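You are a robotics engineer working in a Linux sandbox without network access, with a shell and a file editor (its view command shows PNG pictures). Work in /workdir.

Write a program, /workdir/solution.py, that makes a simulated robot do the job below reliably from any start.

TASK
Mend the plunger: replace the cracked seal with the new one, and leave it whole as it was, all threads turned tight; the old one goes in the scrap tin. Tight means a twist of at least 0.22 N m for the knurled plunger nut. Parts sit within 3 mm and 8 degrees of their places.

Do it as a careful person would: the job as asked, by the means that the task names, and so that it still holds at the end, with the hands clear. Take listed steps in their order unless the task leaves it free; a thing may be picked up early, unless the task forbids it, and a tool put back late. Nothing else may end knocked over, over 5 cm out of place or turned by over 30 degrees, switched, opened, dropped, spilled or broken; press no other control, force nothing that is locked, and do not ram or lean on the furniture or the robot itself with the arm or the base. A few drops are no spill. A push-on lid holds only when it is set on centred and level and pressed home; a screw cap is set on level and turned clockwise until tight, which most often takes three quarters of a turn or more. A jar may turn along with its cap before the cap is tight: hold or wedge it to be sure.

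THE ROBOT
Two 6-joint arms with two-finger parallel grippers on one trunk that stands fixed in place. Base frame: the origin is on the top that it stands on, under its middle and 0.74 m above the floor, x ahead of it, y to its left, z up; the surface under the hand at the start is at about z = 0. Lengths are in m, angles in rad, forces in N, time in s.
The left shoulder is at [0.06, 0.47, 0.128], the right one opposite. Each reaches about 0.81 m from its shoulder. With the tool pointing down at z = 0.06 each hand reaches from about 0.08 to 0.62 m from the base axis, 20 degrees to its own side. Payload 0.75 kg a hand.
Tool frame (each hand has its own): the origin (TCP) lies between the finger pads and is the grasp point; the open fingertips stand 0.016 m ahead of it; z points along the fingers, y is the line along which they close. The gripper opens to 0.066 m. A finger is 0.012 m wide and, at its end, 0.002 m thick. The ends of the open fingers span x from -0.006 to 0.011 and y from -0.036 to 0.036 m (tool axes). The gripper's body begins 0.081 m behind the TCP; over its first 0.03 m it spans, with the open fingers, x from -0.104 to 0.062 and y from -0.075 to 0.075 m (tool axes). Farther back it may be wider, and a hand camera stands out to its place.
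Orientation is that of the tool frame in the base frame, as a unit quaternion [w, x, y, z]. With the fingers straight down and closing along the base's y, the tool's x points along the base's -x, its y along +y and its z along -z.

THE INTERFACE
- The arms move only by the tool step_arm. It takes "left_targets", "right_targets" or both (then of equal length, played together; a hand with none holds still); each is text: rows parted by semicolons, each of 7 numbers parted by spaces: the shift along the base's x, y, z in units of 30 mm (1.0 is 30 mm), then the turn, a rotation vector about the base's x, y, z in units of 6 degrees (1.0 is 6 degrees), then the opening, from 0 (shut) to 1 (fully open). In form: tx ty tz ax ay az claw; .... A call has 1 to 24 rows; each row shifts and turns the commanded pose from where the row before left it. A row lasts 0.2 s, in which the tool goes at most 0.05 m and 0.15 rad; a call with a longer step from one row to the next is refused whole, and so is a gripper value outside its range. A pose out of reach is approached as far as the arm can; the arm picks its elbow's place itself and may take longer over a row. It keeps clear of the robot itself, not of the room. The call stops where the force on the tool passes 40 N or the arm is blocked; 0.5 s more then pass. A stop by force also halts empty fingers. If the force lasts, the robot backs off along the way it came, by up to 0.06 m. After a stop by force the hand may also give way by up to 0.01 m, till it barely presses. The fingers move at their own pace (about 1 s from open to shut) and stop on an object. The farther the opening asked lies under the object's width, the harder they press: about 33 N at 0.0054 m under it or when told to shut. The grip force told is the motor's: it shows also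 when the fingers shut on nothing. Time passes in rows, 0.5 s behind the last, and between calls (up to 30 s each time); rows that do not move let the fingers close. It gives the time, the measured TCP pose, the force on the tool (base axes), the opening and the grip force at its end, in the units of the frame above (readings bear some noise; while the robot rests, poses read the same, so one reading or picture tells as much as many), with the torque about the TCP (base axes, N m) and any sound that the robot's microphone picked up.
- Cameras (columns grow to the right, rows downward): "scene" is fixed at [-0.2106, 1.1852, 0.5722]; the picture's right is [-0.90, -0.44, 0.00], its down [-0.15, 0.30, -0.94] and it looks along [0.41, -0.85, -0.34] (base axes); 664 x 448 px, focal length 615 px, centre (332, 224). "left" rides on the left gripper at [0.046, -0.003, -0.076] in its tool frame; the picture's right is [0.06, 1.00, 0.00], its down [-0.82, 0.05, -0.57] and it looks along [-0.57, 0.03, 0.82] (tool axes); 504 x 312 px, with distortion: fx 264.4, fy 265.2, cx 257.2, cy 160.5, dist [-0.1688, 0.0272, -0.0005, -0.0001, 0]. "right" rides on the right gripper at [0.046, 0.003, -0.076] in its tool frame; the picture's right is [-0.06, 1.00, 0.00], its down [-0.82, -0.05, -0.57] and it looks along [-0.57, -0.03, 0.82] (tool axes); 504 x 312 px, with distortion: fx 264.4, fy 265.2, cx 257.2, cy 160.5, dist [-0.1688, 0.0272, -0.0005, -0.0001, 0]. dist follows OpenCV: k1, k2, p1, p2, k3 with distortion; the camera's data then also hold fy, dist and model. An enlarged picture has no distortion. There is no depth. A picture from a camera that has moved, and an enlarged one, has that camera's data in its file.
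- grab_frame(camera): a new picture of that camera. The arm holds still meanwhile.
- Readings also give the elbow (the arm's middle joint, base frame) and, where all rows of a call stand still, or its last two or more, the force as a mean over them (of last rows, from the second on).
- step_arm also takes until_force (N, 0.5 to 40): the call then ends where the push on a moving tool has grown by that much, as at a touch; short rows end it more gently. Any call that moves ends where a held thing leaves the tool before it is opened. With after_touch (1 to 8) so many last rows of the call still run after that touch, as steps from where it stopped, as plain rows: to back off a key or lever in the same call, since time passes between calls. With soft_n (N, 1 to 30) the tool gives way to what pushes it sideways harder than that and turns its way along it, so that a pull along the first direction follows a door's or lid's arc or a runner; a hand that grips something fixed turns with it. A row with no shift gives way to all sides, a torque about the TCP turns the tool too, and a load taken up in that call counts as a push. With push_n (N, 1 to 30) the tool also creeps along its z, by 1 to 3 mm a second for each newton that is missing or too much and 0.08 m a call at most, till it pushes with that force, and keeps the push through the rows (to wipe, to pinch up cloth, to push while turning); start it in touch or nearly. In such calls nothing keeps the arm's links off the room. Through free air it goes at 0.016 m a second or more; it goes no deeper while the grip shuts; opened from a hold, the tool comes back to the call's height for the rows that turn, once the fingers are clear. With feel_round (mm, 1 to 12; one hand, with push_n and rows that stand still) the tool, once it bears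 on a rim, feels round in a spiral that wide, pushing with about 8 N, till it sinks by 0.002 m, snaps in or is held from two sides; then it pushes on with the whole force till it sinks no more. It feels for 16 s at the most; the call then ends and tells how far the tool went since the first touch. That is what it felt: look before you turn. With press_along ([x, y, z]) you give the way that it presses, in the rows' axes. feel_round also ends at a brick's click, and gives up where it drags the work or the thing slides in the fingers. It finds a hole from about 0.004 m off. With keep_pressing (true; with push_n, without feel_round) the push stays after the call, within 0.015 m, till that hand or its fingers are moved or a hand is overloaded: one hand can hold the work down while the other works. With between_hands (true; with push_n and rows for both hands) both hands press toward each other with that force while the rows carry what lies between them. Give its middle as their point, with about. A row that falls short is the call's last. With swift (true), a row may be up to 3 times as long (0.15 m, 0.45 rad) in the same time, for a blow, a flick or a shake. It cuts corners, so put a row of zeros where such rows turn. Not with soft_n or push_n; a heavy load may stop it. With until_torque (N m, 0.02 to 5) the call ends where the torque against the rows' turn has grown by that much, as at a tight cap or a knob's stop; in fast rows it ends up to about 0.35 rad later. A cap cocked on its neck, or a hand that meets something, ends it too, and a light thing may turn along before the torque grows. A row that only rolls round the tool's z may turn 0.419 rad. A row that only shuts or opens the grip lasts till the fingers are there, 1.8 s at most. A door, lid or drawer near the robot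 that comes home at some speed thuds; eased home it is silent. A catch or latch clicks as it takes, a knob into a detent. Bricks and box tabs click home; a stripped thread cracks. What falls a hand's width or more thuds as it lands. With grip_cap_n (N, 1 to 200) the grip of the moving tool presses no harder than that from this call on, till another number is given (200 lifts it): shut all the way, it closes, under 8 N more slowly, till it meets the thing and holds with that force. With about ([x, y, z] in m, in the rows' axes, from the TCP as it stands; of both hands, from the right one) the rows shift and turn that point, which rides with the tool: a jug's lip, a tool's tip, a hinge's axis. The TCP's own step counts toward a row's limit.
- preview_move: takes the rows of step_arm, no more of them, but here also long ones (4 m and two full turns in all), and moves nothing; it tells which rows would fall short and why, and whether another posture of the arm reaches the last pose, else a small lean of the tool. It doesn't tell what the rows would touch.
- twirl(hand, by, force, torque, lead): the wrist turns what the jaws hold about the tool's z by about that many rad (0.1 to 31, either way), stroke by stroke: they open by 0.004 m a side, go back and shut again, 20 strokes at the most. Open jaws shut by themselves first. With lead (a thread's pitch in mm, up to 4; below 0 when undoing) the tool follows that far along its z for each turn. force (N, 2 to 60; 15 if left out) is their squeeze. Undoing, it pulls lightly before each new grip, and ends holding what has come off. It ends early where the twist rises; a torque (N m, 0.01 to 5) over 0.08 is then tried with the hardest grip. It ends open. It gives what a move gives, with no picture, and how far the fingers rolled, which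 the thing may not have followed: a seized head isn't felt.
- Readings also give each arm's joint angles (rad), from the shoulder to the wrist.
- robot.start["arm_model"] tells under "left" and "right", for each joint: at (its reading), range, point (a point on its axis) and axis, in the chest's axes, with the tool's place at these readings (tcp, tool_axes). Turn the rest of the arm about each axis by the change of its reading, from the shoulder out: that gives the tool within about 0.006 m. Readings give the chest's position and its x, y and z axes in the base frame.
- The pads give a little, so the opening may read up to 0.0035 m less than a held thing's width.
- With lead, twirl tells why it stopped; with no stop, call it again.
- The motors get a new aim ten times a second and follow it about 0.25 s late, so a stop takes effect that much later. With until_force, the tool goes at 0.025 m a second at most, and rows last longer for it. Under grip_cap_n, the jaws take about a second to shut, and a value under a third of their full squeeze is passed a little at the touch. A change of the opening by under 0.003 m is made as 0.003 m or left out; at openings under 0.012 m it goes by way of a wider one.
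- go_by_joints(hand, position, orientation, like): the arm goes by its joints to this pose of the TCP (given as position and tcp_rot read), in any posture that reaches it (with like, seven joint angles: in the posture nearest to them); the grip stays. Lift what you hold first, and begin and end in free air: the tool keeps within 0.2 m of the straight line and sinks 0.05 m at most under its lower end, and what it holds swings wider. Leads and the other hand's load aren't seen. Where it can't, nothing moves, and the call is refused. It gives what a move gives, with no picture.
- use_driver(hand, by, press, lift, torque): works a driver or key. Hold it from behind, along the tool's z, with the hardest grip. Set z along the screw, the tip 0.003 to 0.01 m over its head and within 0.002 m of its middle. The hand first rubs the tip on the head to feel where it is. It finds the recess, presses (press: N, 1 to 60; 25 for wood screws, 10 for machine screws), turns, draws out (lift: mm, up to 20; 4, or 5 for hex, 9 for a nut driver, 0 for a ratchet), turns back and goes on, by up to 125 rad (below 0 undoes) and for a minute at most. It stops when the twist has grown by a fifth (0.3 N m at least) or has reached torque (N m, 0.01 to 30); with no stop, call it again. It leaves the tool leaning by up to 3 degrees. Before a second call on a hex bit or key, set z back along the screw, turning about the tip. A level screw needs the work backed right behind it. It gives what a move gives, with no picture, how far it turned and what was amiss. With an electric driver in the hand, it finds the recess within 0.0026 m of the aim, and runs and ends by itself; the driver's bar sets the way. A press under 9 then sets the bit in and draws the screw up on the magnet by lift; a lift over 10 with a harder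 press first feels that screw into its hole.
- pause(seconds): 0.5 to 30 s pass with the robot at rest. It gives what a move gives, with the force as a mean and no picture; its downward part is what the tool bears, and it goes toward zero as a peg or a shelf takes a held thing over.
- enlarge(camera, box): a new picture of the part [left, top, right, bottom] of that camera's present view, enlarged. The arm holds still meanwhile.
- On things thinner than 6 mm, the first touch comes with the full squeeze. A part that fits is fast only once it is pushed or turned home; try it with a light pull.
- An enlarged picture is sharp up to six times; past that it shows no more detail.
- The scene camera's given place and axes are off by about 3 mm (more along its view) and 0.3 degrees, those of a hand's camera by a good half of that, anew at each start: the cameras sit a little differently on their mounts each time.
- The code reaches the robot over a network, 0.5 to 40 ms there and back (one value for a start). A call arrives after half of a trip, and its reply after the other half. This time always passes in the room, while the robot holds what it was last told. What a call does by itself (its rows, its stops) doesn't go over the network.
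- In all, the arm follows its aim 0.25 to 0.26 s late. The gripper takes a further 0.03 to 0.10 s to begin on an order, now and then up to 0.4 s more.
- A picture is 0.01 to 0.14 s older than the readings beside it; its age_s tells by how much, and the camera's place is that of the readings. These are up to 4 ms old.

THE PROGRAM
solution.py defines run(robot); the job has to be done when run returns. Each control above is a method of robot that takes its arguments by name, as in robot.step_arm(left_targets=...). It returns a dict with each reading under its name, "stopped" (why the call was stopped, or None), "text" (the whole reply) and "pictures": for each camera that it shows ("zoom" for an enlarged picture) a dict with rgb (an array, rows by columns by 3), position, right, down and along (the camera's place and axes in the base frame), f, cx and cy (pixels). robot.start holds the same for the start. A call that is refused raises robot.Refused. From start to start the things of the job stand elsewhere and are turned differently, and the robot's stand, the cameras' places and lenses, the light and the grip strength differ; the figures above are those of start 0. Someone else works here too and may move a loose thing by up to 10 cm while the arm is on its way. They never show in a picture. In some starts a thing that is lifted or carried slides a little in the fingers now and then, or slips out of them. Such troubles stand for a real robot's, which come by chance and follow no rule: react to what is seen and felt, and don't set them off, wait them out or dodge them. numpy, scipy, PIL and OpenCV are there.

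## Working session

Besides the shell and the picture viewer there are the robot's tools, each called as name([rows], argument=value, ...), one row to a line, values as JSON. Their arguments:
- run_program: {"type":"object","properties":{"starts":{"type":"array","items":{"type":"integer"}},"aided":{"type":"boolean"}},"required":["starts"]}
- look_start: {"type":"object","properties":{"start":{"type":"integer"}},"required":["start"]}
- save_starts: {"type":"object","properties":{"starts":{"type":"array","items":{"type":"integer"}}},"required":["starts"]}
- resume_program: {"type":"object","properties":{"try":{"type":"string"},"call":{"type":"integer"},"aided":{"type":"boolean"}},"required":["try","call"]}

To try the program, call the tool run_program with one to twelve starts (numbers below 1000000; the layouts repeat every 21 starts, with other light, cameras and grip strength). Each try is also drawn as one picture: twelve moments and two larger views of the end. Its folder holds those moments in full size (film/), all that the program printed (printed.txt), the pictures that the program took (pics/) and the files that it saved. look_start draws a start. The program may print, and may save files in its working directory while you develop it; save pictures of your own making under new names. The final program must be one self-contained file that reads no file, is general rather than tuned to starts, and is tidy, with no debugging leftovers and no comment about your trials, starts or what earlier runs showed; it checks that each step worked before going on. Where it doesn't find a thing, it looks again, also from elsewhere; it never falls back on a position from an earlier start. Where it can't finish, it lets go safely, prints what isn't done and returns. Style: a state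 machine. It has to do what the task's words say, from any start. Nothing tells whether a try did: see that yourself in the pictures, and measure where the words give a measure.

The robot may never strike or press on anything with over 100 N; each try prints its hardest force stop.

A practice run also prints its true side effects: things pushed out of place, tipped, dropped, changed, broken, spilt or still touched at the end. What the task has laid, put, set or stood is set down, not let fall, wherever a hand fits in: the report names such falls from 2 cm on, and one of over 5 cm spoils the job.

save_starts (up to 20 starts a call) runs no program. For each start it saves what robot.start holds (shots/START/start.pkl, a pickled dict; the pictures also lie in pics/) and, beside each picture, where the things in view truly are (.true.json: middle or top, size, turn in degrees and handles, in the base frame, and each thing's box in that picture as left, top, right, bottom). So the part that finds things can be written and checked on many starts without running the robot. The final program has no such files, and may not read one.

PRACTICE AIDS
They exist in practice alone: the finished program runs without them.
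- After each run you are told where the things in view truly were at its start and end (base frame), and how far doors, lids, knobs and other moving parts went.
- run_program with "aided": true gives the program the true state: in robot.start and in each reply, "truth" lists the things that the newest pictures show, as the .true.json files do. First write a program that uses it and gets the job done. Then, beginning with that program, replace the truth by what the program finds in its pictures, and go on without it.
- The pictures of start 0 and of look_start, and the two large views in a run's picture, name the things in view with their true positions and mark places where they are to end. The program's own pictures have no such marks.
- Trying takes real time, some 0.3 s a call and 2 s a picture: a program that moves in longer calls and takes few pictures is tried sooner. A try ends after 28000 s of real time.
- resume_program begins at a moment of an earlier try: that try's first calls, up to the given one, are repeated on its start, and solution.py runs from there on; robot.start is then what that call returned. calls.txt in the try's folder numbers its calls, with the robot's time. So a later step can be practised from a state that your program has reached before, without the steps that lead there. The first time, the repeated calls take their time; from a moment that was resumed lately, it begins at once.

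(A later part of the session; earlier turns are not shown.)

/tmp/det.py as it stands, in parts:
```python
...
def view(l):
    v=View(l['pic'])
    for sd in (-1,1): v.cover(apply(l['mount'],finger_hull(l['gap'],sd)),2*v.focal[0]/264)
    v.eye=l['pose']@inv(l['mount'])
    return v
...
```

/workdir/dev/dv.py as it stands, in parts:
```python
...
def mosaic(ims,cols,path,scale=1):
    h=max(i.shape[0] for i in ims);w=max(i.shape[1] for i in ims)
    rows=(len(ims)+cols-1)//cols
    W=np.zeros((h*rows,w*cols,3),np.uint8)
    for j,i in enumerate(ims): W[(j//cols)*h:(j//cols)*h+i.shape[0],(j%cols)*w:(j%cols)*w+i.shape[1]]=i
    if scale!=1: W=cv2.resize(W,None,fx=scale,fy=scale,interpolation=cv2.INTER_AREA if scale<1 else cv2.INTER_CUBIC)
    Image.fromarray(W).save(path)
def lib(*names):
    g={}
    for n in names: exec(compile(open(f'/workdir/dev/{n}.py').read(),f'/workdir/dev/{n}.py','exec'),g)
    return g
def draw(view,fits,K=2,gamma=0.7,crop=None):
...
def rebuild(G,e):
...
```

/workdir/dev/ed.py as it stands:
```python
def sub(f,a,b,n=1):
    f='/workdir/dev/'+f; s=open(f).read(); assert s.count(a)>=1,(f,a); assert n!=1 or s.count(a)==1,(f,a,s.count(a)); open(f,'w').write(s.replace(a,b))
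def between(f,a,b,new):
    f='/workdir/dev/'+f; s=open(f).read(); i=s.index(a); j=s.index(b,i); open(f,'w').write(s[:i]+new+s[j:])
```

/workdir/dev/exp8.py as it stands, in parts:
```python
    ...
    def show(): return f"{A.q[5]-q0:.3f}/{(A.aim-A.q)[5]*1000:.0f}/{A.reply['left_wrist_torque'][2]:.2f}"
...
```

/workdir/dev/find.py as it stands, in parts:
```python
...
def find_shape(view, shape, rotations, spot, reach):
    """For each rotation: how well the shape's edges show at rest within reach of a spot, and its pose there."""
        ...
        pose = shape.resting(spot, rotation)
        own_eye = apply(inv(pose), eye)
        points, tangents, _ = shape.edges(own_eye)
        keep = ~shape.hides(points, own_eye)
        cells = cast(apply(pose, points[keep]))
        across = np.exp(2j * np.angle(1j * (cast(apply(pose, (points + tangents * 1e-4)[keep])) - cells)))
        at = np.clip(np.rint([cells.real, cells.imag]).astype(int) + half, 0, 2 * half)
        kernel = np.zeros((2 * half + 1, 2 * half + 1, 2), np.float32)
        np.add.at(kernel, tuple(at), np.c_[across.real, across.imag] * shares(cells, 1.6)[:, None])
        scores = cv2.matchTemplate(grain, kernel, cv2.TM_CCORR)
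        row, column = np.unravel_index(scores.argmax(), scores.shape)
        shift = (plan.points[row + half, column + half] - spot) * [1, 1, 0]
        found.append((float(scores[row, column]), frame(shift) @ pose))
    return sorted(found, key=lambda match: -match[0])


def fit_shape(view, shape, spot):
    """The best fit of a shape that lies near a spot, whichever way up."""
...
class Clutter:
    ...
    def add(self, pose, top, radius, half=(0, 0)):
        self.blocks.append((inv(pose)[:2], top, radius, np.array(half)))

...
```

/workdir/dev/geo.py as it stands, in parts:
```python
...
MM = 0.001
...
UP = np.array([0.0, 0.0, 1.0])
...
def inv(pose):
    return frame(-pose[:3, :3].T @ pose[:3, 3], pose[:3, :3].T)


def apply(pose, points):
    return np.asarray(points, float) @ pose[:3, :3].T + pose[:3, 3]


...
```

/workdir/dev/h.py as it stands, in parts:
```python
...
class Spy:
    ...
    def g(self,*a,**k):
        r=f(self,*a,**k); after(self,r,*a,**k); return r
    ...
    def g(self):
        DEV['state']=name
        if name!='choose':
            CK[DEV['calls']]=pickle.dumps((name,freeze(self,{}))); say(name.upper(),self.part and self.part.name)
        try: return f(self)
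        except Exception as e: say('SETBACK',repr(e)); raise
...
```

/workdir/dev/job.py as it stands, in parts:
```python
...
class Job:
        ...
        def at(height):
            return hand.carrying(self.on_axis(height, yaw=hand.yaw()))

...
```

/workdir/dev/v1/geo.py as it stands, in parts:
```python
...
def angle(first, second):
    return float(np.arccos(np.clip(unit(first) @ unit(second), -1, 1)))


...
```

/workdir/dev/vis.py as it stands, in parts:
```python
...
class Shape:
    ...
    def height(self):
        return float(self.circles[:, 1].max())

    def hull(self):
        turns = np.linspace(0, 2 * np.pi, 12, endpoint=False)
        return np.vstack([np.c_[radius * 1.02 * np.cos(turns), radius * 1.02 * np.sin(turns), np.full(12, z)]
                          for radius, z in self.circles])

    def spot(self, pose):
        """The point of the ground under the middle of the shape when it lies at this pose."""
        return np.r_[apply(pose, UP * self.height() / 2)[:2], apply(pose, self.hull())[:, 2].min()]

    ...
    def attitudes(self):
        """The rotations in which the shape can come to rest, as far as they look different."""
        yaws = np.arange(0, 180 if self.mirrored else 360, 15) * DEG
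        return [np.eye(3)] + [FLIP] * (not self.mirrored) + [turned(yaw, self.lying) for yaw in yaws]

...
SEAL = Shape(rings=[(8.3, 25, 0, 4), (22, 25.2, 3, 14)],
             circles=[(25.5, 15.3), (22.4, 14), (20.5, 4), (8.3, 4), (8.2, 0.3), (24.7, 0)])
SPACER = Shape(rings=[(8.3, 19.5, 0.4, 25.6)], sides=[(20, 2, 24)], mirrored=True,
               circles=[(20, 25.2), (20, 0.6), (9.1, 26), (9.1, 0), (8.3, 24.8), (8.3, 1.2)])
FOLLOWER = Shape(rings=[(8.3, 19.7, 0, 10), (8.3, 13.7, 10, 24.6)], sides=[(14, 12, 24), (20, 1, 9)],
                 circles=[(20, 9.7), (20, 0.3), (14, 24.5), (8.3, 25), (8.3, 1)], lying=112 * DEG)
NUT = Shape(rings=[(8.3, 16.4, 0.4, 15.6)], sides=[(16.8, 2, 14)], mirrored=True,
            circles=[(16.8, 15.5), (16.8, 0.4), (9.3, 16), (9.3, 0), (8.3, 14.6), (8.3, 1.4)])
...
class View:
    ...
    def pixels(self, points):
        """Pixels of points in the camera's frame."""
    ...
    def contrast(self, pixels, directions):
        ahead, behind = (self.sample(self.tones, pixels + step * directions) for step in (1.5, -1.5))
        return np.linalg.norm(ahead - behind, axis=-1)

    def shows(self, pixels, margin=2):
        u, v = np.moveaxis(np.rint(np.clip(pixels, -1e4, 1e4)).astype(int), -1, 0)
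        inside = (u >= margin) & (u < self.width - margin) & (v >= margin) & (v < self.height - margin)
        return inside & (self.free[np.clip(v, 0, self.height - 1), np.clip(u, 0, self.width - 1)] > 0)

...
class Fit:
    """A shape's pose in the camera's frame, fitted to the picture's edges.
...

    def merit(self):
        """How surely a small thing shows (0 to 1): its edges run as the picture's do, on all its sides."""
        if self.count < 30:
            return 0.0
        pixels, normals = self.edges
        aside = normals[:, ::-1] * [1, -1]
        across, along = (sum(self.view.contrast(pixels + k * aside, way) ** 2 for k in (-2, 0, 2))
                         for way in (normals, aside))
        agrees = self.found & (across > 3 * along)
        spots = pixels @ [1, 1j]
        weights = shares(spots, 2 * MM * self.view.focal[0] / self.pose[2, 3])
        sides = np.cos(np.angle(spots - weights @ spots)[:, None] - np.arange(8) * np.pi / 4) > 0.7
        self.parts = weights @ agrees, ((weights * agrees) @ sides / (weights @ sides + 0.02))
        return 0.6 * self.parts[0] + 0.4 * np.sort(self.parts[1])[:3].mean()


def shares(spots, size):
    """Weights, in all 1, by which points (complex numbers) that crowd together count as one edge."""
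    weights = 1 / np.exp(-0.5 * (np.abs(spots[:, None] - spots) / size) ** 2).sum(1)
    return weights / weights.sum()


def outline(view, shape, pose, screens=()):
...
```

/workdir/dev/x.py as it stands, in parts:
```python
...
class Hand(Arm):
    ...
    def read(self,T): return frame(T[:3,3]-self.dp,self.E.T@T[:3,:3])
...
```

```bash
cd /workdir; cat > /tmp/e3.py <<'E'
import sys; sys.path.insert(0,'/workdir/dev')
from ed import *
between('find.py','def fit_shape','class Table','''def fit_shape(view, shape, spot, reach):
    """The best fit of a shape that lies within reach of a spot, whichever way up."""
    matches = [match for more in (0, -8 * MM, 8 * MM)
               for match in find_shape(view, shape, shape.attitudes(), spot + UP * more, reach)]
    matches.sort(key=lambda match: -match[0])
    flat = [pose for _, pose in matches if abs(pose[2, 2]) > 0.9]
    lying = [pose for _, pose in matches if abs(pose[2, 2]) < 0.9]
    fits = [Fit(view, shape, inv(view.eye) @ pose, [4 * MM] * 3 + [0.1, 0.1, 1e-5],
                2.5 * MM * view.focal[0] / np.linalg.norm((pose - view.eye)[:3, 3]), UP * shape.height() / 2)
            for pose in flat[:6] + lying[:6]]
    return max(fits, key=Fit.merit, default=None)


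''')
E
python3 /tmp/e3.py
cat > /tmp/ev.py <<'E'
import os; os.environ['OMP_NUM_THREADS']='1'; os.environ['OPENBLAS_NUM_THREADS']='1'
import sys,time; sys.path.insert(0,'/workdir/dev')
from dv import *
cv2.setNumThreads(1)
G=lib('geo','vis','find'); G2=lib('geo','vis','find'); globals().update(G)
SH={'knurled plunger nut':NUT,'seal':SEAL,'cracked seal':SEAL,'brass spacer':SPACER,'brass follower':FOLLOWER}
D=pickle.load(open(sys.argv[1],'rb')); step=int(sys.argv[2])
def loose(e):
    return [t for t in e['truth'] if t['name'] in SH and t['centre'][2]<0.045]
def one(i):
    e=D[i]
    if 'cands' in e: return []
    v=rebuild(G,e); rng=np.random.default_rng(i); res=[]
    for t in loose(e):
        sh=SH[t['name']]; c=np.array(t['centre']); h=apply(inv(v.eye),sh.hull()+c-UP*sh.height()/2)
        vis=v.shows(v.pixels(h)).mean()
        if vis<0.8 or np.linalg.norm(h.mean(0))>0.25: continue
        t0=time.time(); f=fit_shape(v,sh,np.r_[c[:2]+rng.uniform(-.02,.02,2),0.007],0.04)
        if f is None: res.append(('pos',i,t['name'],t['tilt'],0,0,0,0,None)); continue
        P=v.eye@f.pose; tilt=np.degrees(np.arccos(P[2,2]))
        res.append(('pos',i,t['name'],t['tilt'],f.merit(),tilt,np.linalg.norm(sh.spot(P)[:2]-c[:2])*1000,(sh.spot(P)[2]-t['foot_top_z'][0])*1000,f.pose,time.time()-t0))
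    if 'prior' in e:
        sh={'nut':NUT,'spacer':SPACER,'follower':FOLLOWER}.get(e['part'],SEAL)
        s=sh.spot(e['prior'])
        if all(np.linalg.norm(np.array(t['centre'][:2])-s[:2])>0.075 for t in loose(e)):
            f=fit_shape(v,sh,np.r_[s[:2],0.007],0.04)
            if f: res.append(('neg',i,e['part'],0,f.merit(),np.degrees(np.arccos((v.eye@f.pose)[2,2])),0,0,f.pose))
    return res
if __name__=='__main__':
    from multiprocessing import Pool
    R=sum(Pool(2).map(one,range(0,len(D),step)),[]); pickle.dump(R,open('/tmp/ev.pkl','wb'))
    import collections; g=collections.defaultdict(list)
    for r in R:
        if r[0]=='neg': g['neg',r[2],0].append(r[4]); continue
        dt=abs(r[5]-r[3]); 
        if SH[r[2]].mirrored: dt=min(dt,abs(180-r[5]-r[3]))
        ok=dt<12 and r[6]<18
        g['pos' if ok else 'WRONG',r[2],round(r[3]/10)*10].append(r[4])
        if not ok: print('wrong',r[1],D[r[1]]['run'],D[r[1]]['tag'],r[2:4],np.round(r[4:8],2))
    for k in sorted(g): print(k,len(g[k]),np.percentile(g[k],[0,10,50,90,100]))
    print('time',np.mean([r[9] for r in R if len(r)>9]))
E
time python3 /tmp/ev.py /tmp/ds.pkl 1
```

```text
wrong 59 013_start3 fetch 439 ('cracked seal', 0) [  0.74 172.71  16.19   1.36]
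wrong 104 013_start6 fetch 167 ('brass spacer', 0) [ 0.83  0.51 18.15  0.64]
wrong 129 013_start9 put_aside 132 ('knurled plunger nut', 0) [ 0.53  6.82 55.46 18.39]
wrong 135 013_start9 fetch 261 ('knurled plunger nut', 0) [ 0.57  5.46 61.7  13.73]
wrong 184 014_start28 search 230 ('knurled plunger nut', 0) [ 0.57  1.9  48.    8.43]
wrong 202 014_start28 put_aside 332 ('knurled plunger nut', 0) [ 0.53 10.06 30.39 19.22]
wrong 205 014_start28 search 338 ('knurled plunger nut', 0) [ 0.27  4.96 24.52  8.63]
wrong 206 014_start28 search 340 ('knurled plunger nut', 0) [ 0.25 88.66 26.13 16.46]
wrong 207 014_start28 search 342 ('seal', 22) [  0.74 170.23  10.58  10.64]
wrong 207 014_start28 search 342 ('knurled plunger nut', 0) [ 0.22  5.32 27.23  8.84]
wrong 208 014_start28 fetch 344 ('knurled plunger nut', 0) [ 0.22  2.83 31.59 14.19]
wrong 239 014_start31 fetch 119 ('knurled plunger nut', 90) [ 0.48 97.99 20.2  14.23]
wrong 260 014_start31 search 177 ('knurled plunger nut', 90) [ 0.38 85.83 52.73 16.48]
wrong 268 014_start31 search 201 ('knurled plunger nut', 90) [ 0.45 86.43 48.55 19.62]
wrong 440 014_start41 fetch 418 ('cracked seal', 0) [  0.67 169.37   2.5    3.72]
('WRONG', 'brass spacer', 0) 1 [0.83 0.83 0.83 0.83 0.83]
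('WRONG', 'cracked seal', 0) 2 [0.67 0.68 0.7  0.73 0.74]
('WRONG', 'knurled plunger nut', 0) 8 [0.22 0.22 0.4  0.57 0.57]
('WRONG', 'knurled plunger nut', 90) 3 [0.38 0.39 0.45 0.47 0.48]
('WRONG', 'seal', 20) 1 [0.74 0.74 0.74 0.74 0.74]
('neg', 'cracked seal', 0) 32 [0.2  0.26 0.6  0.73 0.85]
('neg', 'new seal', 0) 9 [0.21 0.25 0.55 0.79 0.91]
('neg', 'nut', 0) 120 [0.08 0.22 0.53 0.71 0.82]
('neg', 'spacer', 0) 2 [0.88 0.88 0.88 0.89 0.89]
('neg', 'upper seal', 0) 1 [0.25 0.25 0.25 0.25 0.25]
('pos', 'brass follower', 0) 34 [0.72 0.78 0.86 0.89 0.92]
('pos', 'brass spacer', 0) 26 [0.82 0.83 0.86 0.9  0.91]
('pos', 'brass spacer', 180) 9 [0.79 0.8  0.81 0.85 0.85]
('pos', 'cracked seal', 0) 31 [0.71 0.73 0.78 0.84 0.86]
('pos', 'cracked seal', 180) 6 [0.79 0.8  0.89 0.96 0.96]
('pos', 'knurled plunger nut', 0) 54 [0.61 0.67 0.75 0.87 0.91]
('pos', 'knurled plunger nut', 90) 16 [0.19 0.53 0.67 0.76 0.78]
('pos', 'knurled plunger nut', 180) 3 [0.73 0.73 0.74 0.77 0.78]
('pos', 'seal', 0) 69 [0.79 0.84 0.89 0.95 0.95]
('pos', 'seal', 20) 5 [0.69 0.8  0.96 0.97 0.97]
time 0.23615261956826963
real	0m49.672s
user	1m31.944s
sys	0m0.907s
```

```bash
cd /workdir; cat > /tmp/vw.py <<'E'
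import sys; sys.argv,args=[sys.argv[0],sys.argv[1],'1'],sys.argv[2:]
exec(open('/tmp/ev.py').read().split("if __name__")[0])
R=pickle.load(open('/tmp/ev.pkl','rb'))
sel=eval(args[0])
ims=[]
for r in sel:
    e=D[r[1]]; v=rebuild(G,e); sh=SH.get(r[2]) or {'nut':NUT,'spacer':SPACER,'follower':FOLLOWER}.get(r[2],SEAL)
    f=Fit(v,sh,r[8],[1e-6]*6,3); m=f.merit()
    if hasattr(f,'agrees'): f.found=f.agrees
    im=draw(v,[f],2,0.8); u=(f.marks[0].mean(0)*2).astype(int); x=np.clip(u[0]-200,0,im.shape[1]-400); y=np.clip(u[1]-200,0,im.shape[0]-400)
    im=im[y:y+400,x:x+400].copy(); cv2.putText(im,f"{r[1]} {r[2][-8:]} {m:.2f} t{r[5]:.0f} z{sh.spot(v.eye@f.pose)[2]*1000:.0f}",(4,18),0,0.6,(255,0,255),2); ims.append(im)
mosaic(ims,4,'/tmp/show.png')
E
python3 /tmp/vw.py /tmp/ds.pkl "sorted([r for r in R if r[0]=='neg'],key=lambda r:-r[4])[:32:2]"
```

```text
(no output)
```

View /tmp/show.png

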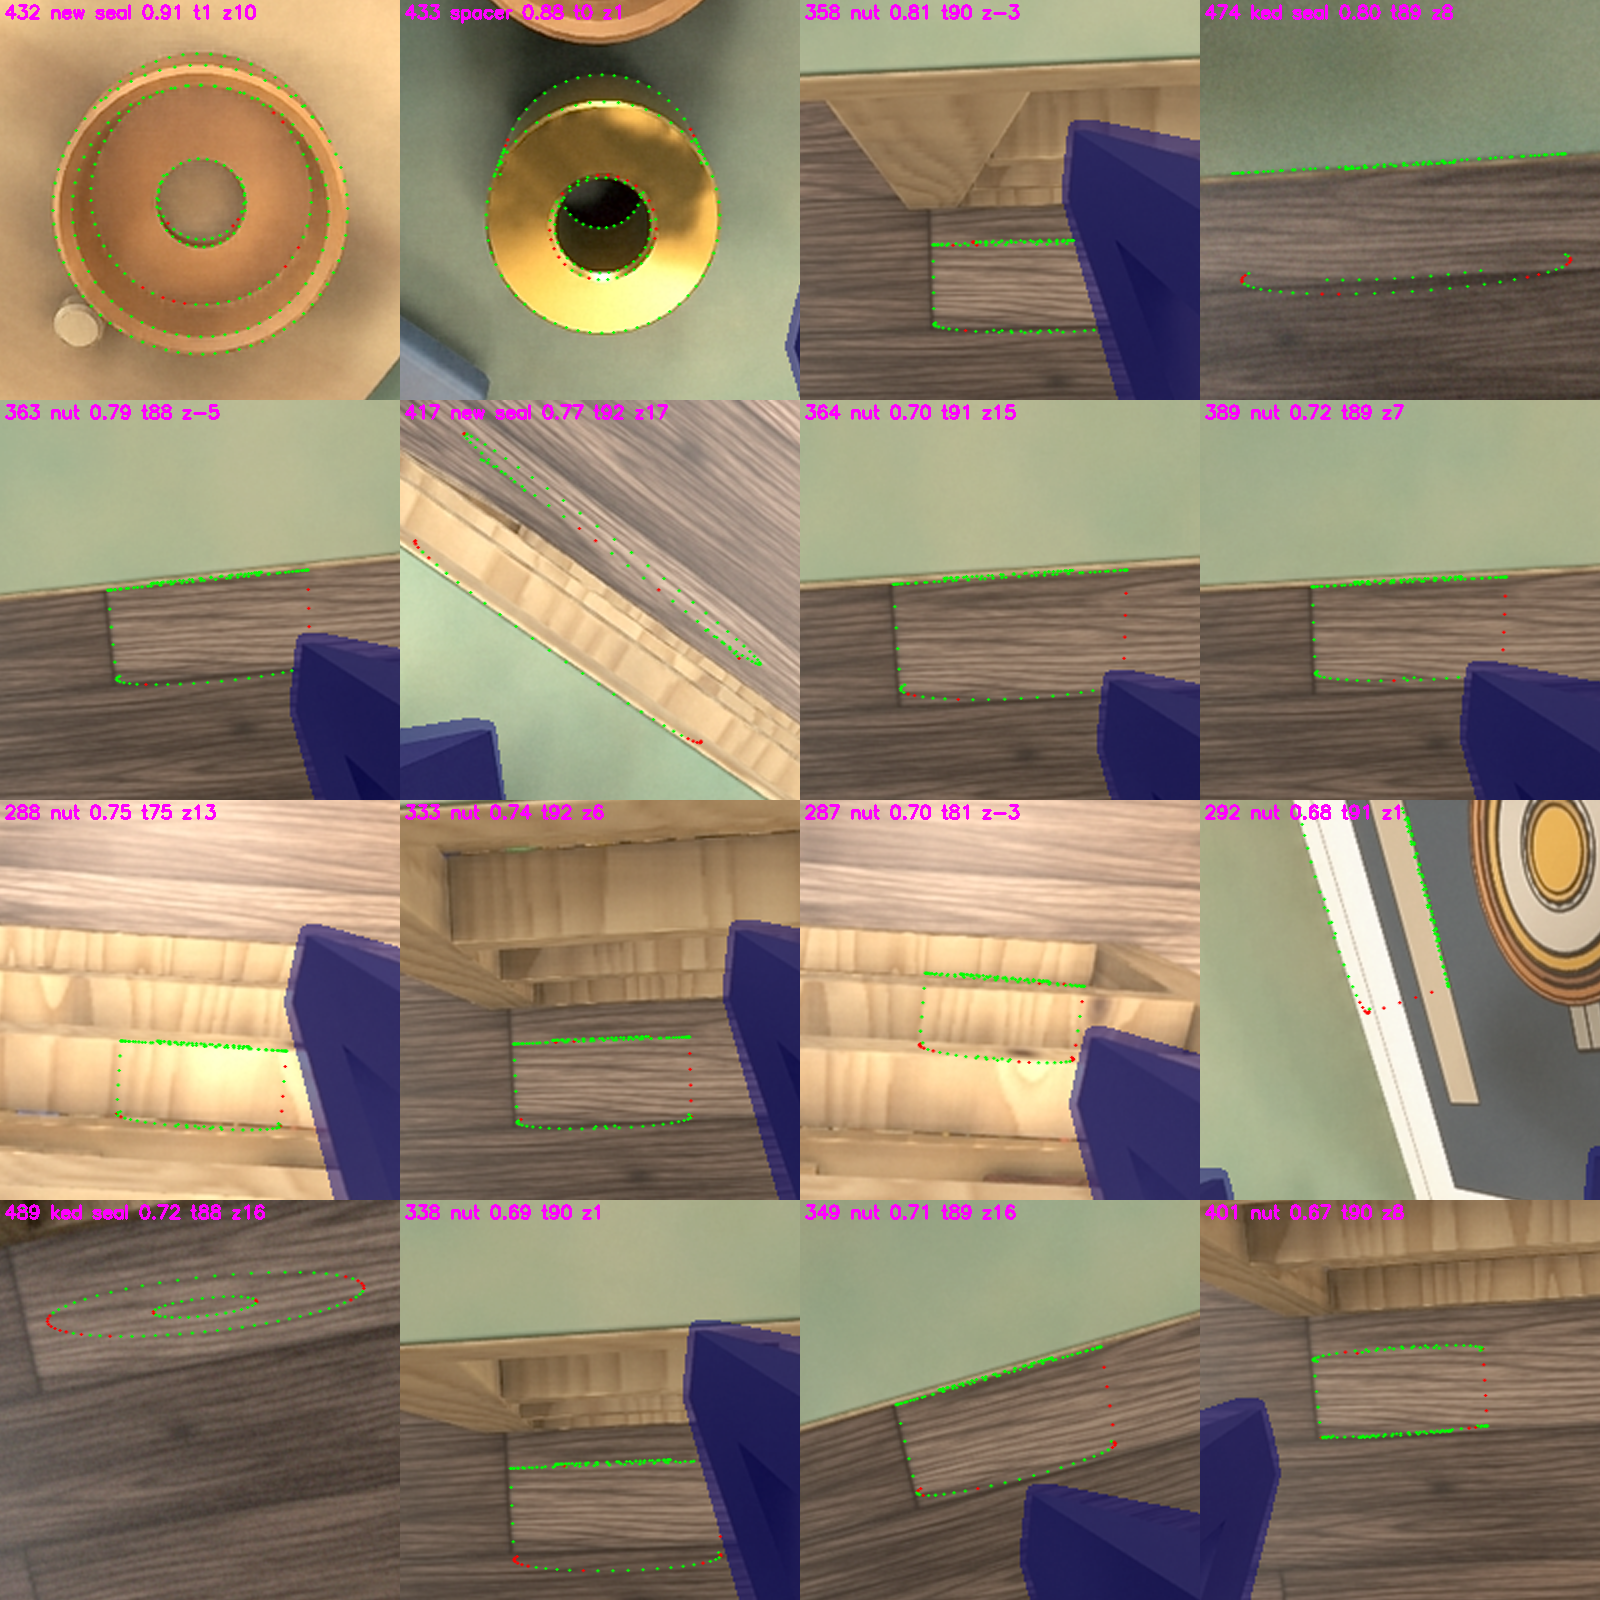

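```bash
cd /workdir; python3 /tmp/vw.py /tmp/ds.pkl "[r for r in R if r[0]=='pos' and r[1] in (59,129,135,184,202,205,207,239,260,268,440) and r[4]<0.75]+sorted([r for r in R if r[0]=='pos' and r[3]==90 and r[6]<18],key=lambda r:r[4])[:4]"
```

```text
(no output)
```

View /tmp/show.png

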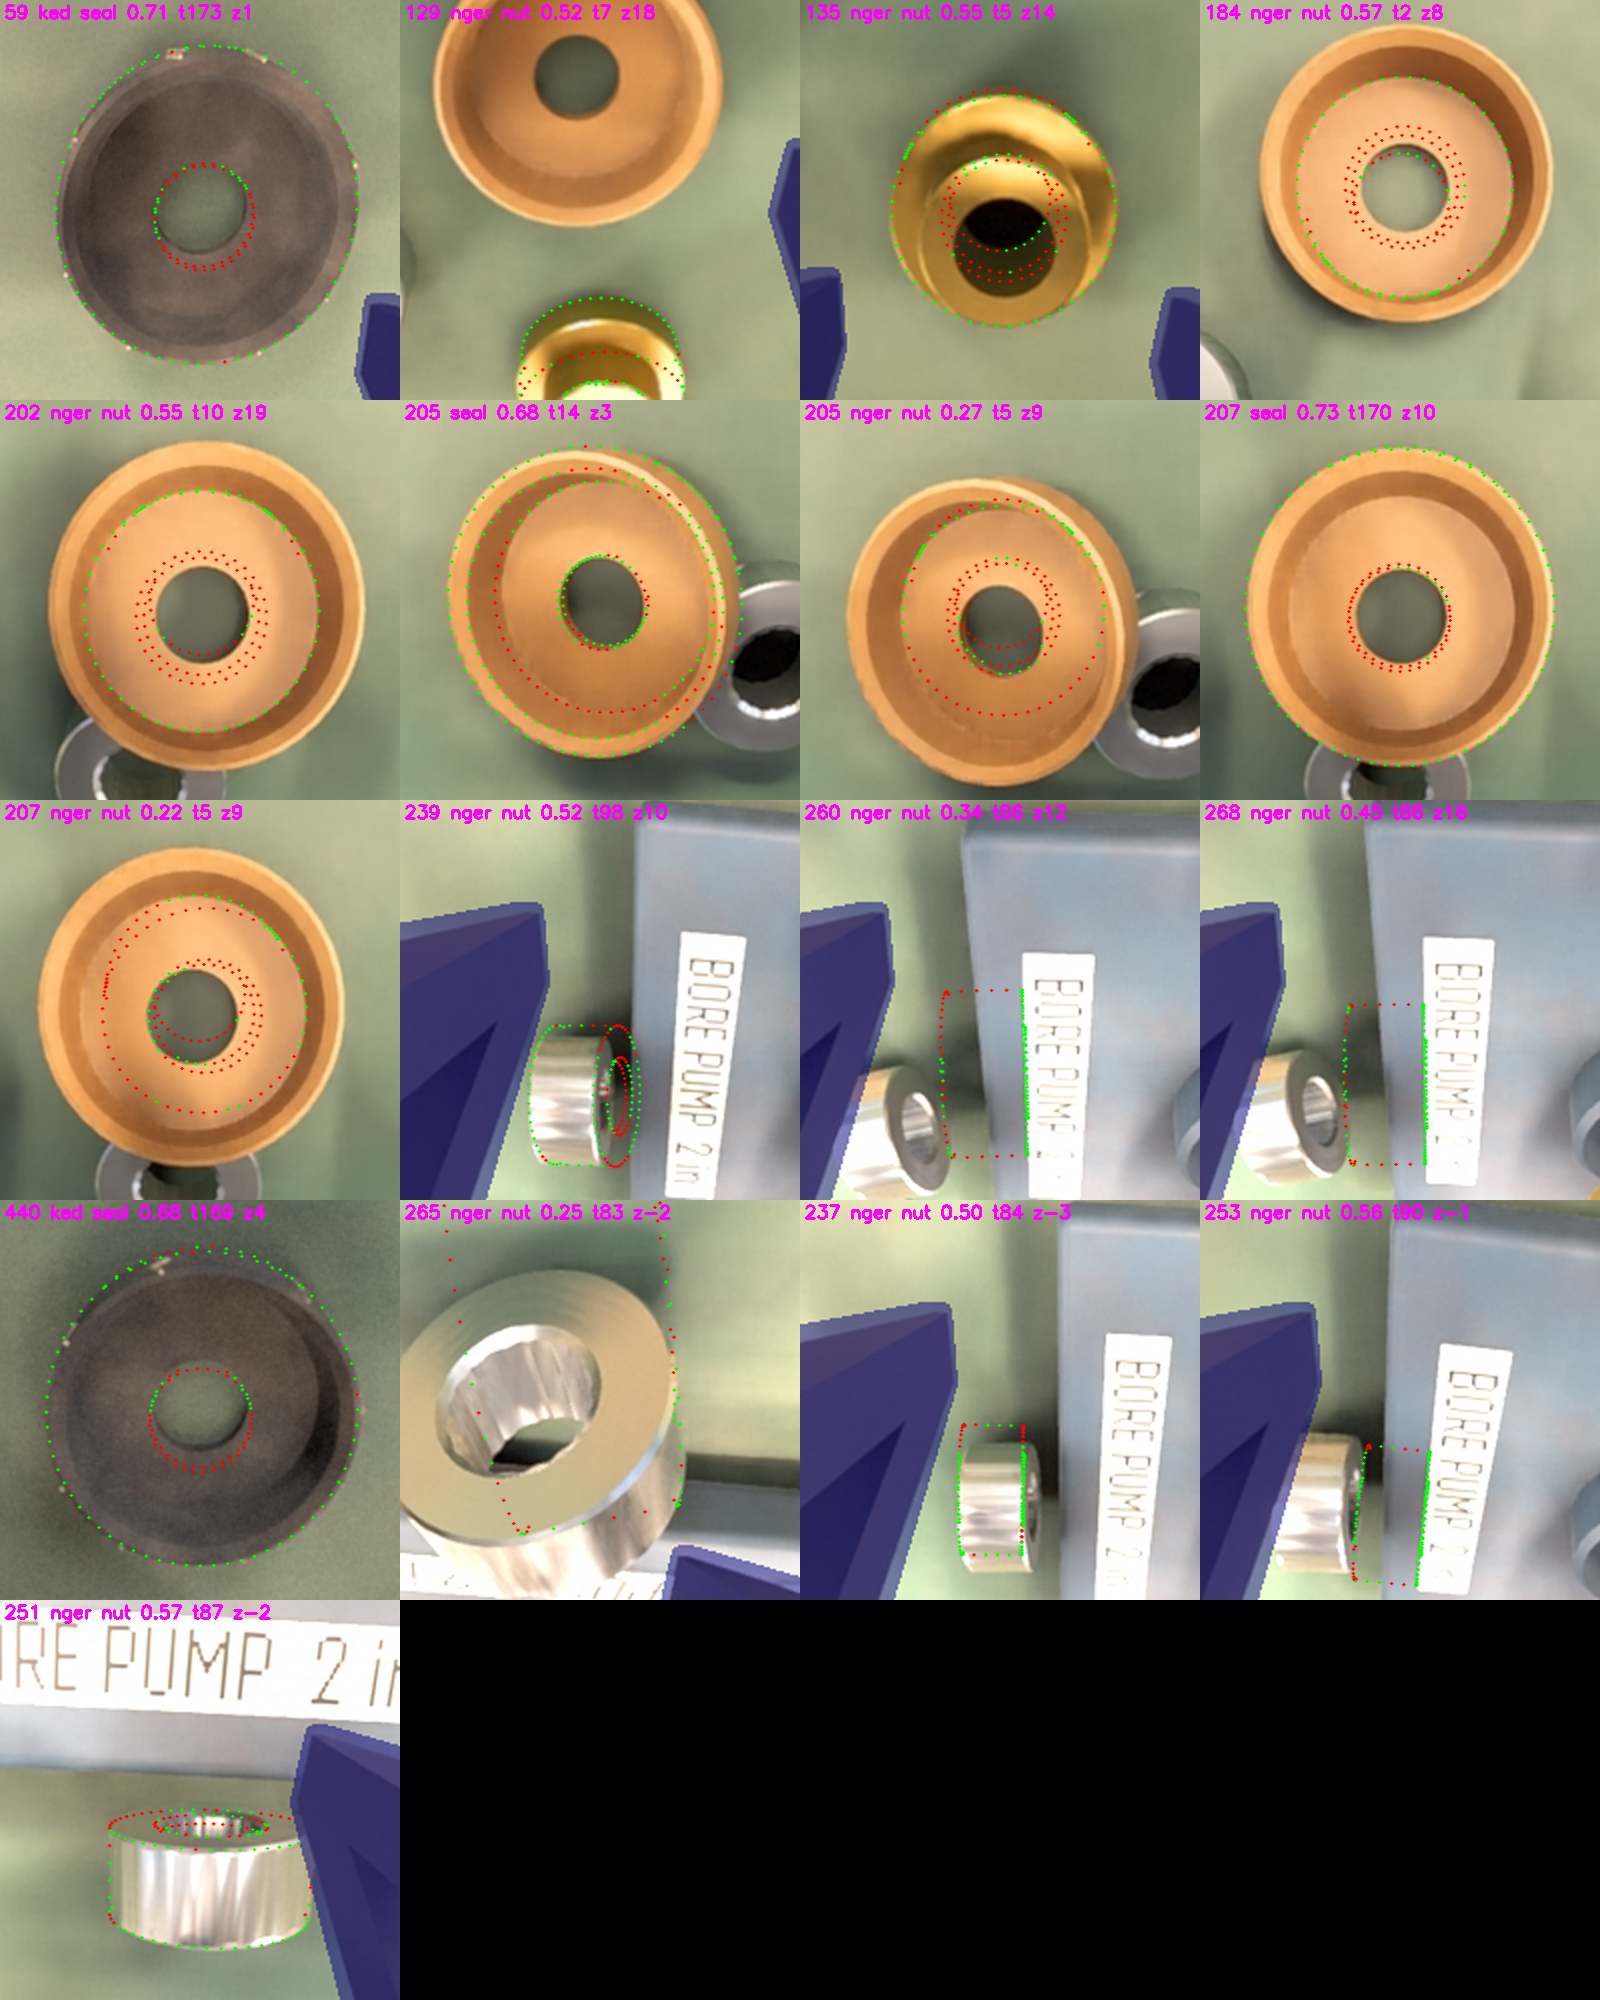

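```bash
cd /workdir; cat > /tmp/e3.py <<'E'
import sys; sys.path.insert(0,'/workdir/dev')
from ed import *
between('find.py','def fit_shape','class Table','''def fit_resting(view, shape, pose):
    """Fits a shape near a pose; a second pass starts from where the first ends."""
    pose = inv(view.eye) @ pose
    for reach in (2.5 * MM, 1.5 * MM):
        fit = Fit(view, shape, pose, [4 * MM] * 3 + [0.1, 0.1, 1e-5], reach * view.focal[0] / pose[2, 3],
                  UP * shape.height() / 2)
        pose = fit.pose
    return fit


def fit_shape(view, shape, spot, reach):
    """The best fit of a shape that lies within reach of a spot, whichever way up."""
    tiles = int(np.ceil(reach / (0.12 * np.linalg.norm(view.eye[:3, 3] - spot))))
    span = (np.arange(tiles) * 2 + 1 - tiles) * reach / tiles
    matches = [match for x, y, z in itertools.product(span, span, (2 * MM, 13 * MM))
               for match in find_shape(view, shape, shape.attitudes(), spot * [1, 1, 0] + [x, y, z], reach / tiles)]
    matches.sort(key=lambda match: -match[0])
    flat = [pose for _, pose in matches if abs(pose[2, 2]) > 0.9]
    lying = [pose for _, pose in matches if abs(pose[2, 2]) < 0.9]
    return max((fit_resting(view, shape, pose) for pose in flat[:6] + lying[:8]), key=Fit.evidence, default=None)


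''')
between('vis.py','    def merit(self)','def shares','''    def merit(self):
        """How surely a small thing shows (0 to 1): its edges run as the picture's do, on all its sides."""
        if self.count < 30:
            return 0.0
        pixels, normals = self.edges
        aside = normals[:, ::-1] * [1, -1]
        across, along = (sum(self.view.contrast(pixels + k * aside, way) ** 2 for k in (-2, 0, 2))
                         for way in (normals, aside))
        self.agrees = self.found & (across > 3 * along)
        spots = pixels @ [1, 1j]
        weights = shares(spots, 2 * MM * self.view.focal[0] / self.pose[2, 3])
        self.length = weights.sum()
        weights /= weights.sum()
        sides = np.cos(np.angle(spots - weights @ spots)[:, None] - np.arange(8) * np.pi / 4) > 0.7
        by_side = (weights * self.agrees) @ sides / (weights @ sides + 0.02)
        return 0.6 * weights @ self.agrees + 0.4 * np.sort(by_side)[:3].mean()

    def evidence(self):
        return self.count and (self.merit() - 0.4) * np.sqrt(getattr(self,'length',0))


''')
sub('vis.py','''    weights = 1 / np.exp(-0.5 * (np.abs(spots[:, None] - spots) / size) ** 2).sum(1)
    return weights / weights.sum()''','''    return 1 / np.exp(-0.5 * (np.abs(spots[:, None] - spots) / size) ** 2).sum(1)''')
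sub('find.py','''        np.add.at(kernel, tuple(at), np.c_[across.real, across.imag] * shares(cells, 1.6)[:, None])''','''        weights = shares(cells, 1.6)
        across *= weights / np.sqrt(weights.sum())
        np.add.at(kernel, tuple(at), np.c_[across.real, across.imag])''')
E
python3 /tmp/e3.py; sed -i "s/res.append(('neg',i,e\['part'\],0,f.merit(),np.degrees(np.arccos((v.eye@f.pose)\[2,2\])),0,0,f.pose))/res.append(('neg',i,e['part'],0,f.merit(),np.degrees(np.arccos((v.eye@f.pose)[2,2])),*(v.eye@f.pose)[:2,3]*1000,f.pose))/; s/        if r\[0\]=='neg': g/        if r[0]=='neg' and r[4]>0.6: print('neg',r[1:3],np.round(r[4:8],2))\n        if r[0]=='neg': g/" /tmp/ev.py; time python3 /tmp/ev.py /tmp/ds.pkl 1
```

```text
wrong 104 013_start6 fetch 167 ('brass spacer', 0) [ 0.81  0.63 18.18  0.49]
neg (141, 'new seal') [  0.65  90.84 389.28 724.6 ]
wrong 202 014_start28 put_aside 332 ('seal', 22) [  0.91 161.3   16.41 -10.79]
wrong 202 014_start28 put_aside 332 ('knurled plunger nut', 0) [ 0.45  3.32 29.17 19.11]
wrong 206 014_start28 search 340 ('knurled plunger nut', 0) [ 0.47  3.51 28.24 19.11]
wrong 207 014_start28 search 342 ('knurled plunger nut', 0) [ 0.41  1.98 29.24 20.2 ]
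wrong 208 014_start28 fetch 344 ('knurled plunger nut', 0) [ 0.41  2.   29.46 19.87]
neg (221, 'new seal') [  0.63  89.2  346.32 667.87]
neg (232, 'nut') [  0.79  90.75 347.75 156.72]
wrong 237 014_start31 fetch 115 ('knurled plunger nut', 90) [  0.73  93.18  34.7  -10.5 ]
neg (237, 'nut') [  0.85  93.36 349.37 160.81]
neg (239, 'nut') [  0.83  91.76 349.22 160.16]
wrong 253 014_start31 search 155 ('knurled plunger nut', 90) [ 0.61 90.12 33.81 18.26]
neg (260, 'nut') [  0.72  88.48 347.48 155.31]
neg (268, 'nut') [  0.74  88.77 347.99 156.59]
neg (274, 'nut') [  0.81  92.78 353.67 147.36]
neg (276, 'nut') [  0.8   94.24 353.85 161.93]
neg (285, 'nut') [  0.76  79.25 408.94 639.65]
neg (286, 'nut') [  0.66  86.85 375.01 699.64]
neg (287, 'nut') [  0.68  82.55 424.88 691.71]
neg (288, 'nut') [  0.6   90.96 387.51 715.24]
neg (292, 'nut') [   0.7    91.22  539.13 -134.67]
neg (295, 'nut') [   0.67   88.9   572.18 -137.72]
neg (308, 'nut') [   0.63   83.63  552.99 -638.31]
neg (309, 'nut') [   0.65   81.75  580.07 -636.68]
neg (311, 'nut') [   0.68   82.1   564.85 -637.68]
neg (312, 'nut') [   0.63   92.73  544.39 -652.6 ]
neg (313, 'nut') [   0.64   88.75  537.71 -657.38]
neg (316, 'nut') [   0.61   87.07  415.96 -918.15]
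neg (317, 'nut') [   0.6    85.6   405.82 -849.47]
neg (318, 'nut') [   0.66   86.06  423.82 -885.27]
neg (319, 'nut') [   0.62   83.45  418.14 -852.56]
neg (321, 'nut') [   0.61   83.36  432.19 -854.17]
neg (324, 'nut') [   0.7    91.32  280.19 -746.56]
neg (325, 'nut') [   0.72   94.75  259.44 -736.89]
neg (326, 'nut') [   0.64   88.96  292.04 -736.75]
neg (329, 'nut') [   0.65   80.22  170.11 -637.19]
neg (332, 'nut') [   0.78   92.81  183.87 -652.59]
neg (333, 'nut') [   0.72  100.1   192.4  -660.67]
neg (335, 'nut') [   0.63   80.4   191.73 -635.19]
neg (337, 'nut') [   0.7    91.26  175.3  -674.37]
neg (338, 'nut') [   0.88   94.11  146.59 -645.3 ]
neg (341, 'nut') [   0.68   85.26  326.33 -871.69]
neg (342, 'nut') [   0.62   93.09  325.03 -807.62]
neg (343, 'nut') [   0.63   93.42  375.66 -801.59]
neg (345, 'nut') [   0.64   80.93   26.18 -641.69]
neg (346, 'nut') [   0.67   81.61   11.39 -641.91]
neg (349, 'nut') [   0.68   89.31   46.29 -646.86]
neg (350, 'nut') [   0.68   85.44   94.33 -683.38]
neg (352, 'nut') [   0.66   81.89   21.39 -641.49]
neg (353, 'nut') [   0.72   88.46   48.06 -645.21]
neg (354, 'nut') [   0.67   85.65   69.73 -644.4 ]
neg (355, 'nut') [   0.71   90.09   87.77 -643.98]
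neg (356, 'nut') [   0.61   81.89   44.74 -641.75]
neg (358, 'nut') [   0.82   90.28  101.75 -679.18]
neg (359, 'nut') [   0.78   88.42  122.42 -704.17]
neg (363, 'nut') [   0.79   88.27  140.56 -642.63]
neg (364, 'nut') [   0.71   90.65  154.99 -642.49]
neg (365, 'nut') [   0.71   88.17  346.61 -643.64]
neg (367, 'nut') [   0.67   81.21   32.7  -640.85]
neg (368, 'nut') [   0.64   81.34   24.16 -641.68]
neg (369, 'nut') [   0.65   89.24   26.88 -653.34]
neg (372, 'nut') [   0.64   81.64  -11.81 -644.28]
neg (373, 'nut') [   0.61   81.77  -18.9  -645.81]
neg (374, 'nut') [   0.61   81.75  -31.72 -645.28]
neg (375, 'nut') [   0.62   94.76  -37.84 -657.25]
neg (377, 'nut') [   0.7    87.47 -378.11 -568.49]
neg (378, 'nut') [   0.72   86.42 -378.38 -556.4 ]
neg (379, 'nut') [   0.67   92.84 -350.38 -546.43]
neg (380, 'nut') [   0.64   94.35 -286.61 -519.74]
neg (381, 'nut') [   0.6    85.13   49.94 -675.48]
neg (382, 'nut') [   0.63   81.63    0.46 -643.1 ]
neg (387, 'nut') [   0.61   87.93   45.82 -668.73]
neg (389, 'nut') [   0.72   89.44   68.81 -644.38]
neg (391, 'nut') [   0.66   94.86  339.8  -834.8 ]
neg (392, 'nut') [   0.62   95.52  322.88 -863.42]
neg (395, 'nut') [   0.65   88.74 -169.04 -929.49]
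neg (398, 'nut') [   0.72   95.89  277.06 -746.18]
neg (399, 'nut') [   0.65   89.34  248.48 -737.41]
neg (400, 'nut') [   0.6    91.22  265.02 -736.18]
neg (406, 'new seal') [  0.68  90.88 412.16 713.04]
neg (417, 'new seal') [  0.81  96.57 355.57 705.32]
neg (430, 'spacer') [  0.89   0.41 313.94 274.03]
neg (431, 'cracked seal') [  0.79   0.43 194.61 -13.84]
neg (432, 'new seal') [  0.91   0.59 444.05 552.21]
neg (433, 'spacer') [  0.87   0.3  314.02 273.96]
neg (457, 'cracked seal') [   0.73   90.38  533.36 -601.08]
neg (464, 'cracked seal') [   0.68   92.85  315.88 -527.43]
neg (465, 'cracked seal') [   0.85   89.61  311.21 -554.  ]
neg (466, 'cracked seal') [   0.6    86.79  338.77 -541.83]
neg (467, 'cracked seal') [   0.67   91.24  506.34 -553.32]
neg (473, 'cracked seal') [   0.75   89.69  420.59 -540.8 ]
neg (474, 'cracked seal') [   0.79   91.02  423.98 -555.69]
neg (475, 'cracked seal') [   0.68   89.76  479.06 -561.74]
neg (476, 'cracked seal') [   0.83   81.93  492.66 -570.8 ]
neg (477, 'cracked seal') [   0.83   90.15  402.77 -540.48]
neg (479, 'cracked seal') [   0.68   90.31  263.09 -974.84]
neg (488, 'cracked seal') [   0.69   90.82  306.93 -872.75]
neg (489, 'cracked seal') [   0.63   91.56  267.93 -765.15]
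neg (494, 'cracked seal') [   0.75   91.36  368.31 -894.36]
neg (495, 'cracked seal') [   0.71   88.94  383.08 -917.8 ]
('WRONG', 'brass spacer', 0) 1 [0.81 0.81 0.81 0.81 0.81]
('WRONG', 'knurled plunger nut', 0) 4 [0.41 0.41 0.43 0.46 0.47]
('WRONG', 'knurled plunger nut', 90) 2 [0.61 0.62 0.67 0.72 0.73]
('WRONG', 'seal', 20) 1 [0.91 0.91 0.91 0.91 0.91]
('neg', 'cracked seal', 0) 32 [0.2  0.26 0.6  0.79 0.85]
('neg', 'new seal', 0) 9 [0.25 0.25 0.63 0.83 0.91]
('neg', 'nut', 0) 120 [0.12 0.23 0.61 0.73 0.88]
('neg', 'spacer', 0) 2 [0.87 0.87 0.88 0.89 0.89]
('neg', 'upper seal', 0) 1 [0.26 0.26 0.26 0.26 0.26]
('pos', 'brass follower', 0) 34 [0.71 0.78 0.85 0.9  0.93]
('pos', 'brass spacer', 0) 26 [0.81 0.82 0.86 0.89 0.9 ]
('pos', 'brass spacer', 180) 9 [0.77 0.79 0.81 0.85 0.85]
('pos', 'cracked seal', 0) 33 [0.62 0.73 0.78 0.83 0.85]
('pos', 'cracked seal', 180) 6 [0.78 0.78 0.88 0.96 0.96]
('pos', 'knurled plunger nut', 0) 58 [0.56 0.68 0.75 0.87 0.93]
('pos', 'knurled plunger nut', 90) 17 [0.54 0.63 0.7  0.79 0.81]
('pos', 'knurled plunger nut', 180) 3 [0.73 0.73 0.73 0.77 0.78]
('pos', 'seal', 0) 69 [0.78 0.83 0.88 0.95 0.95]
('pos', 'seal', 20) 5 [0.73 0.82 0.96 0.97 0.97]
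time 0.9172112550308456
real	3m18.777s
user	6m14.775s
sys	0m1.060s
```

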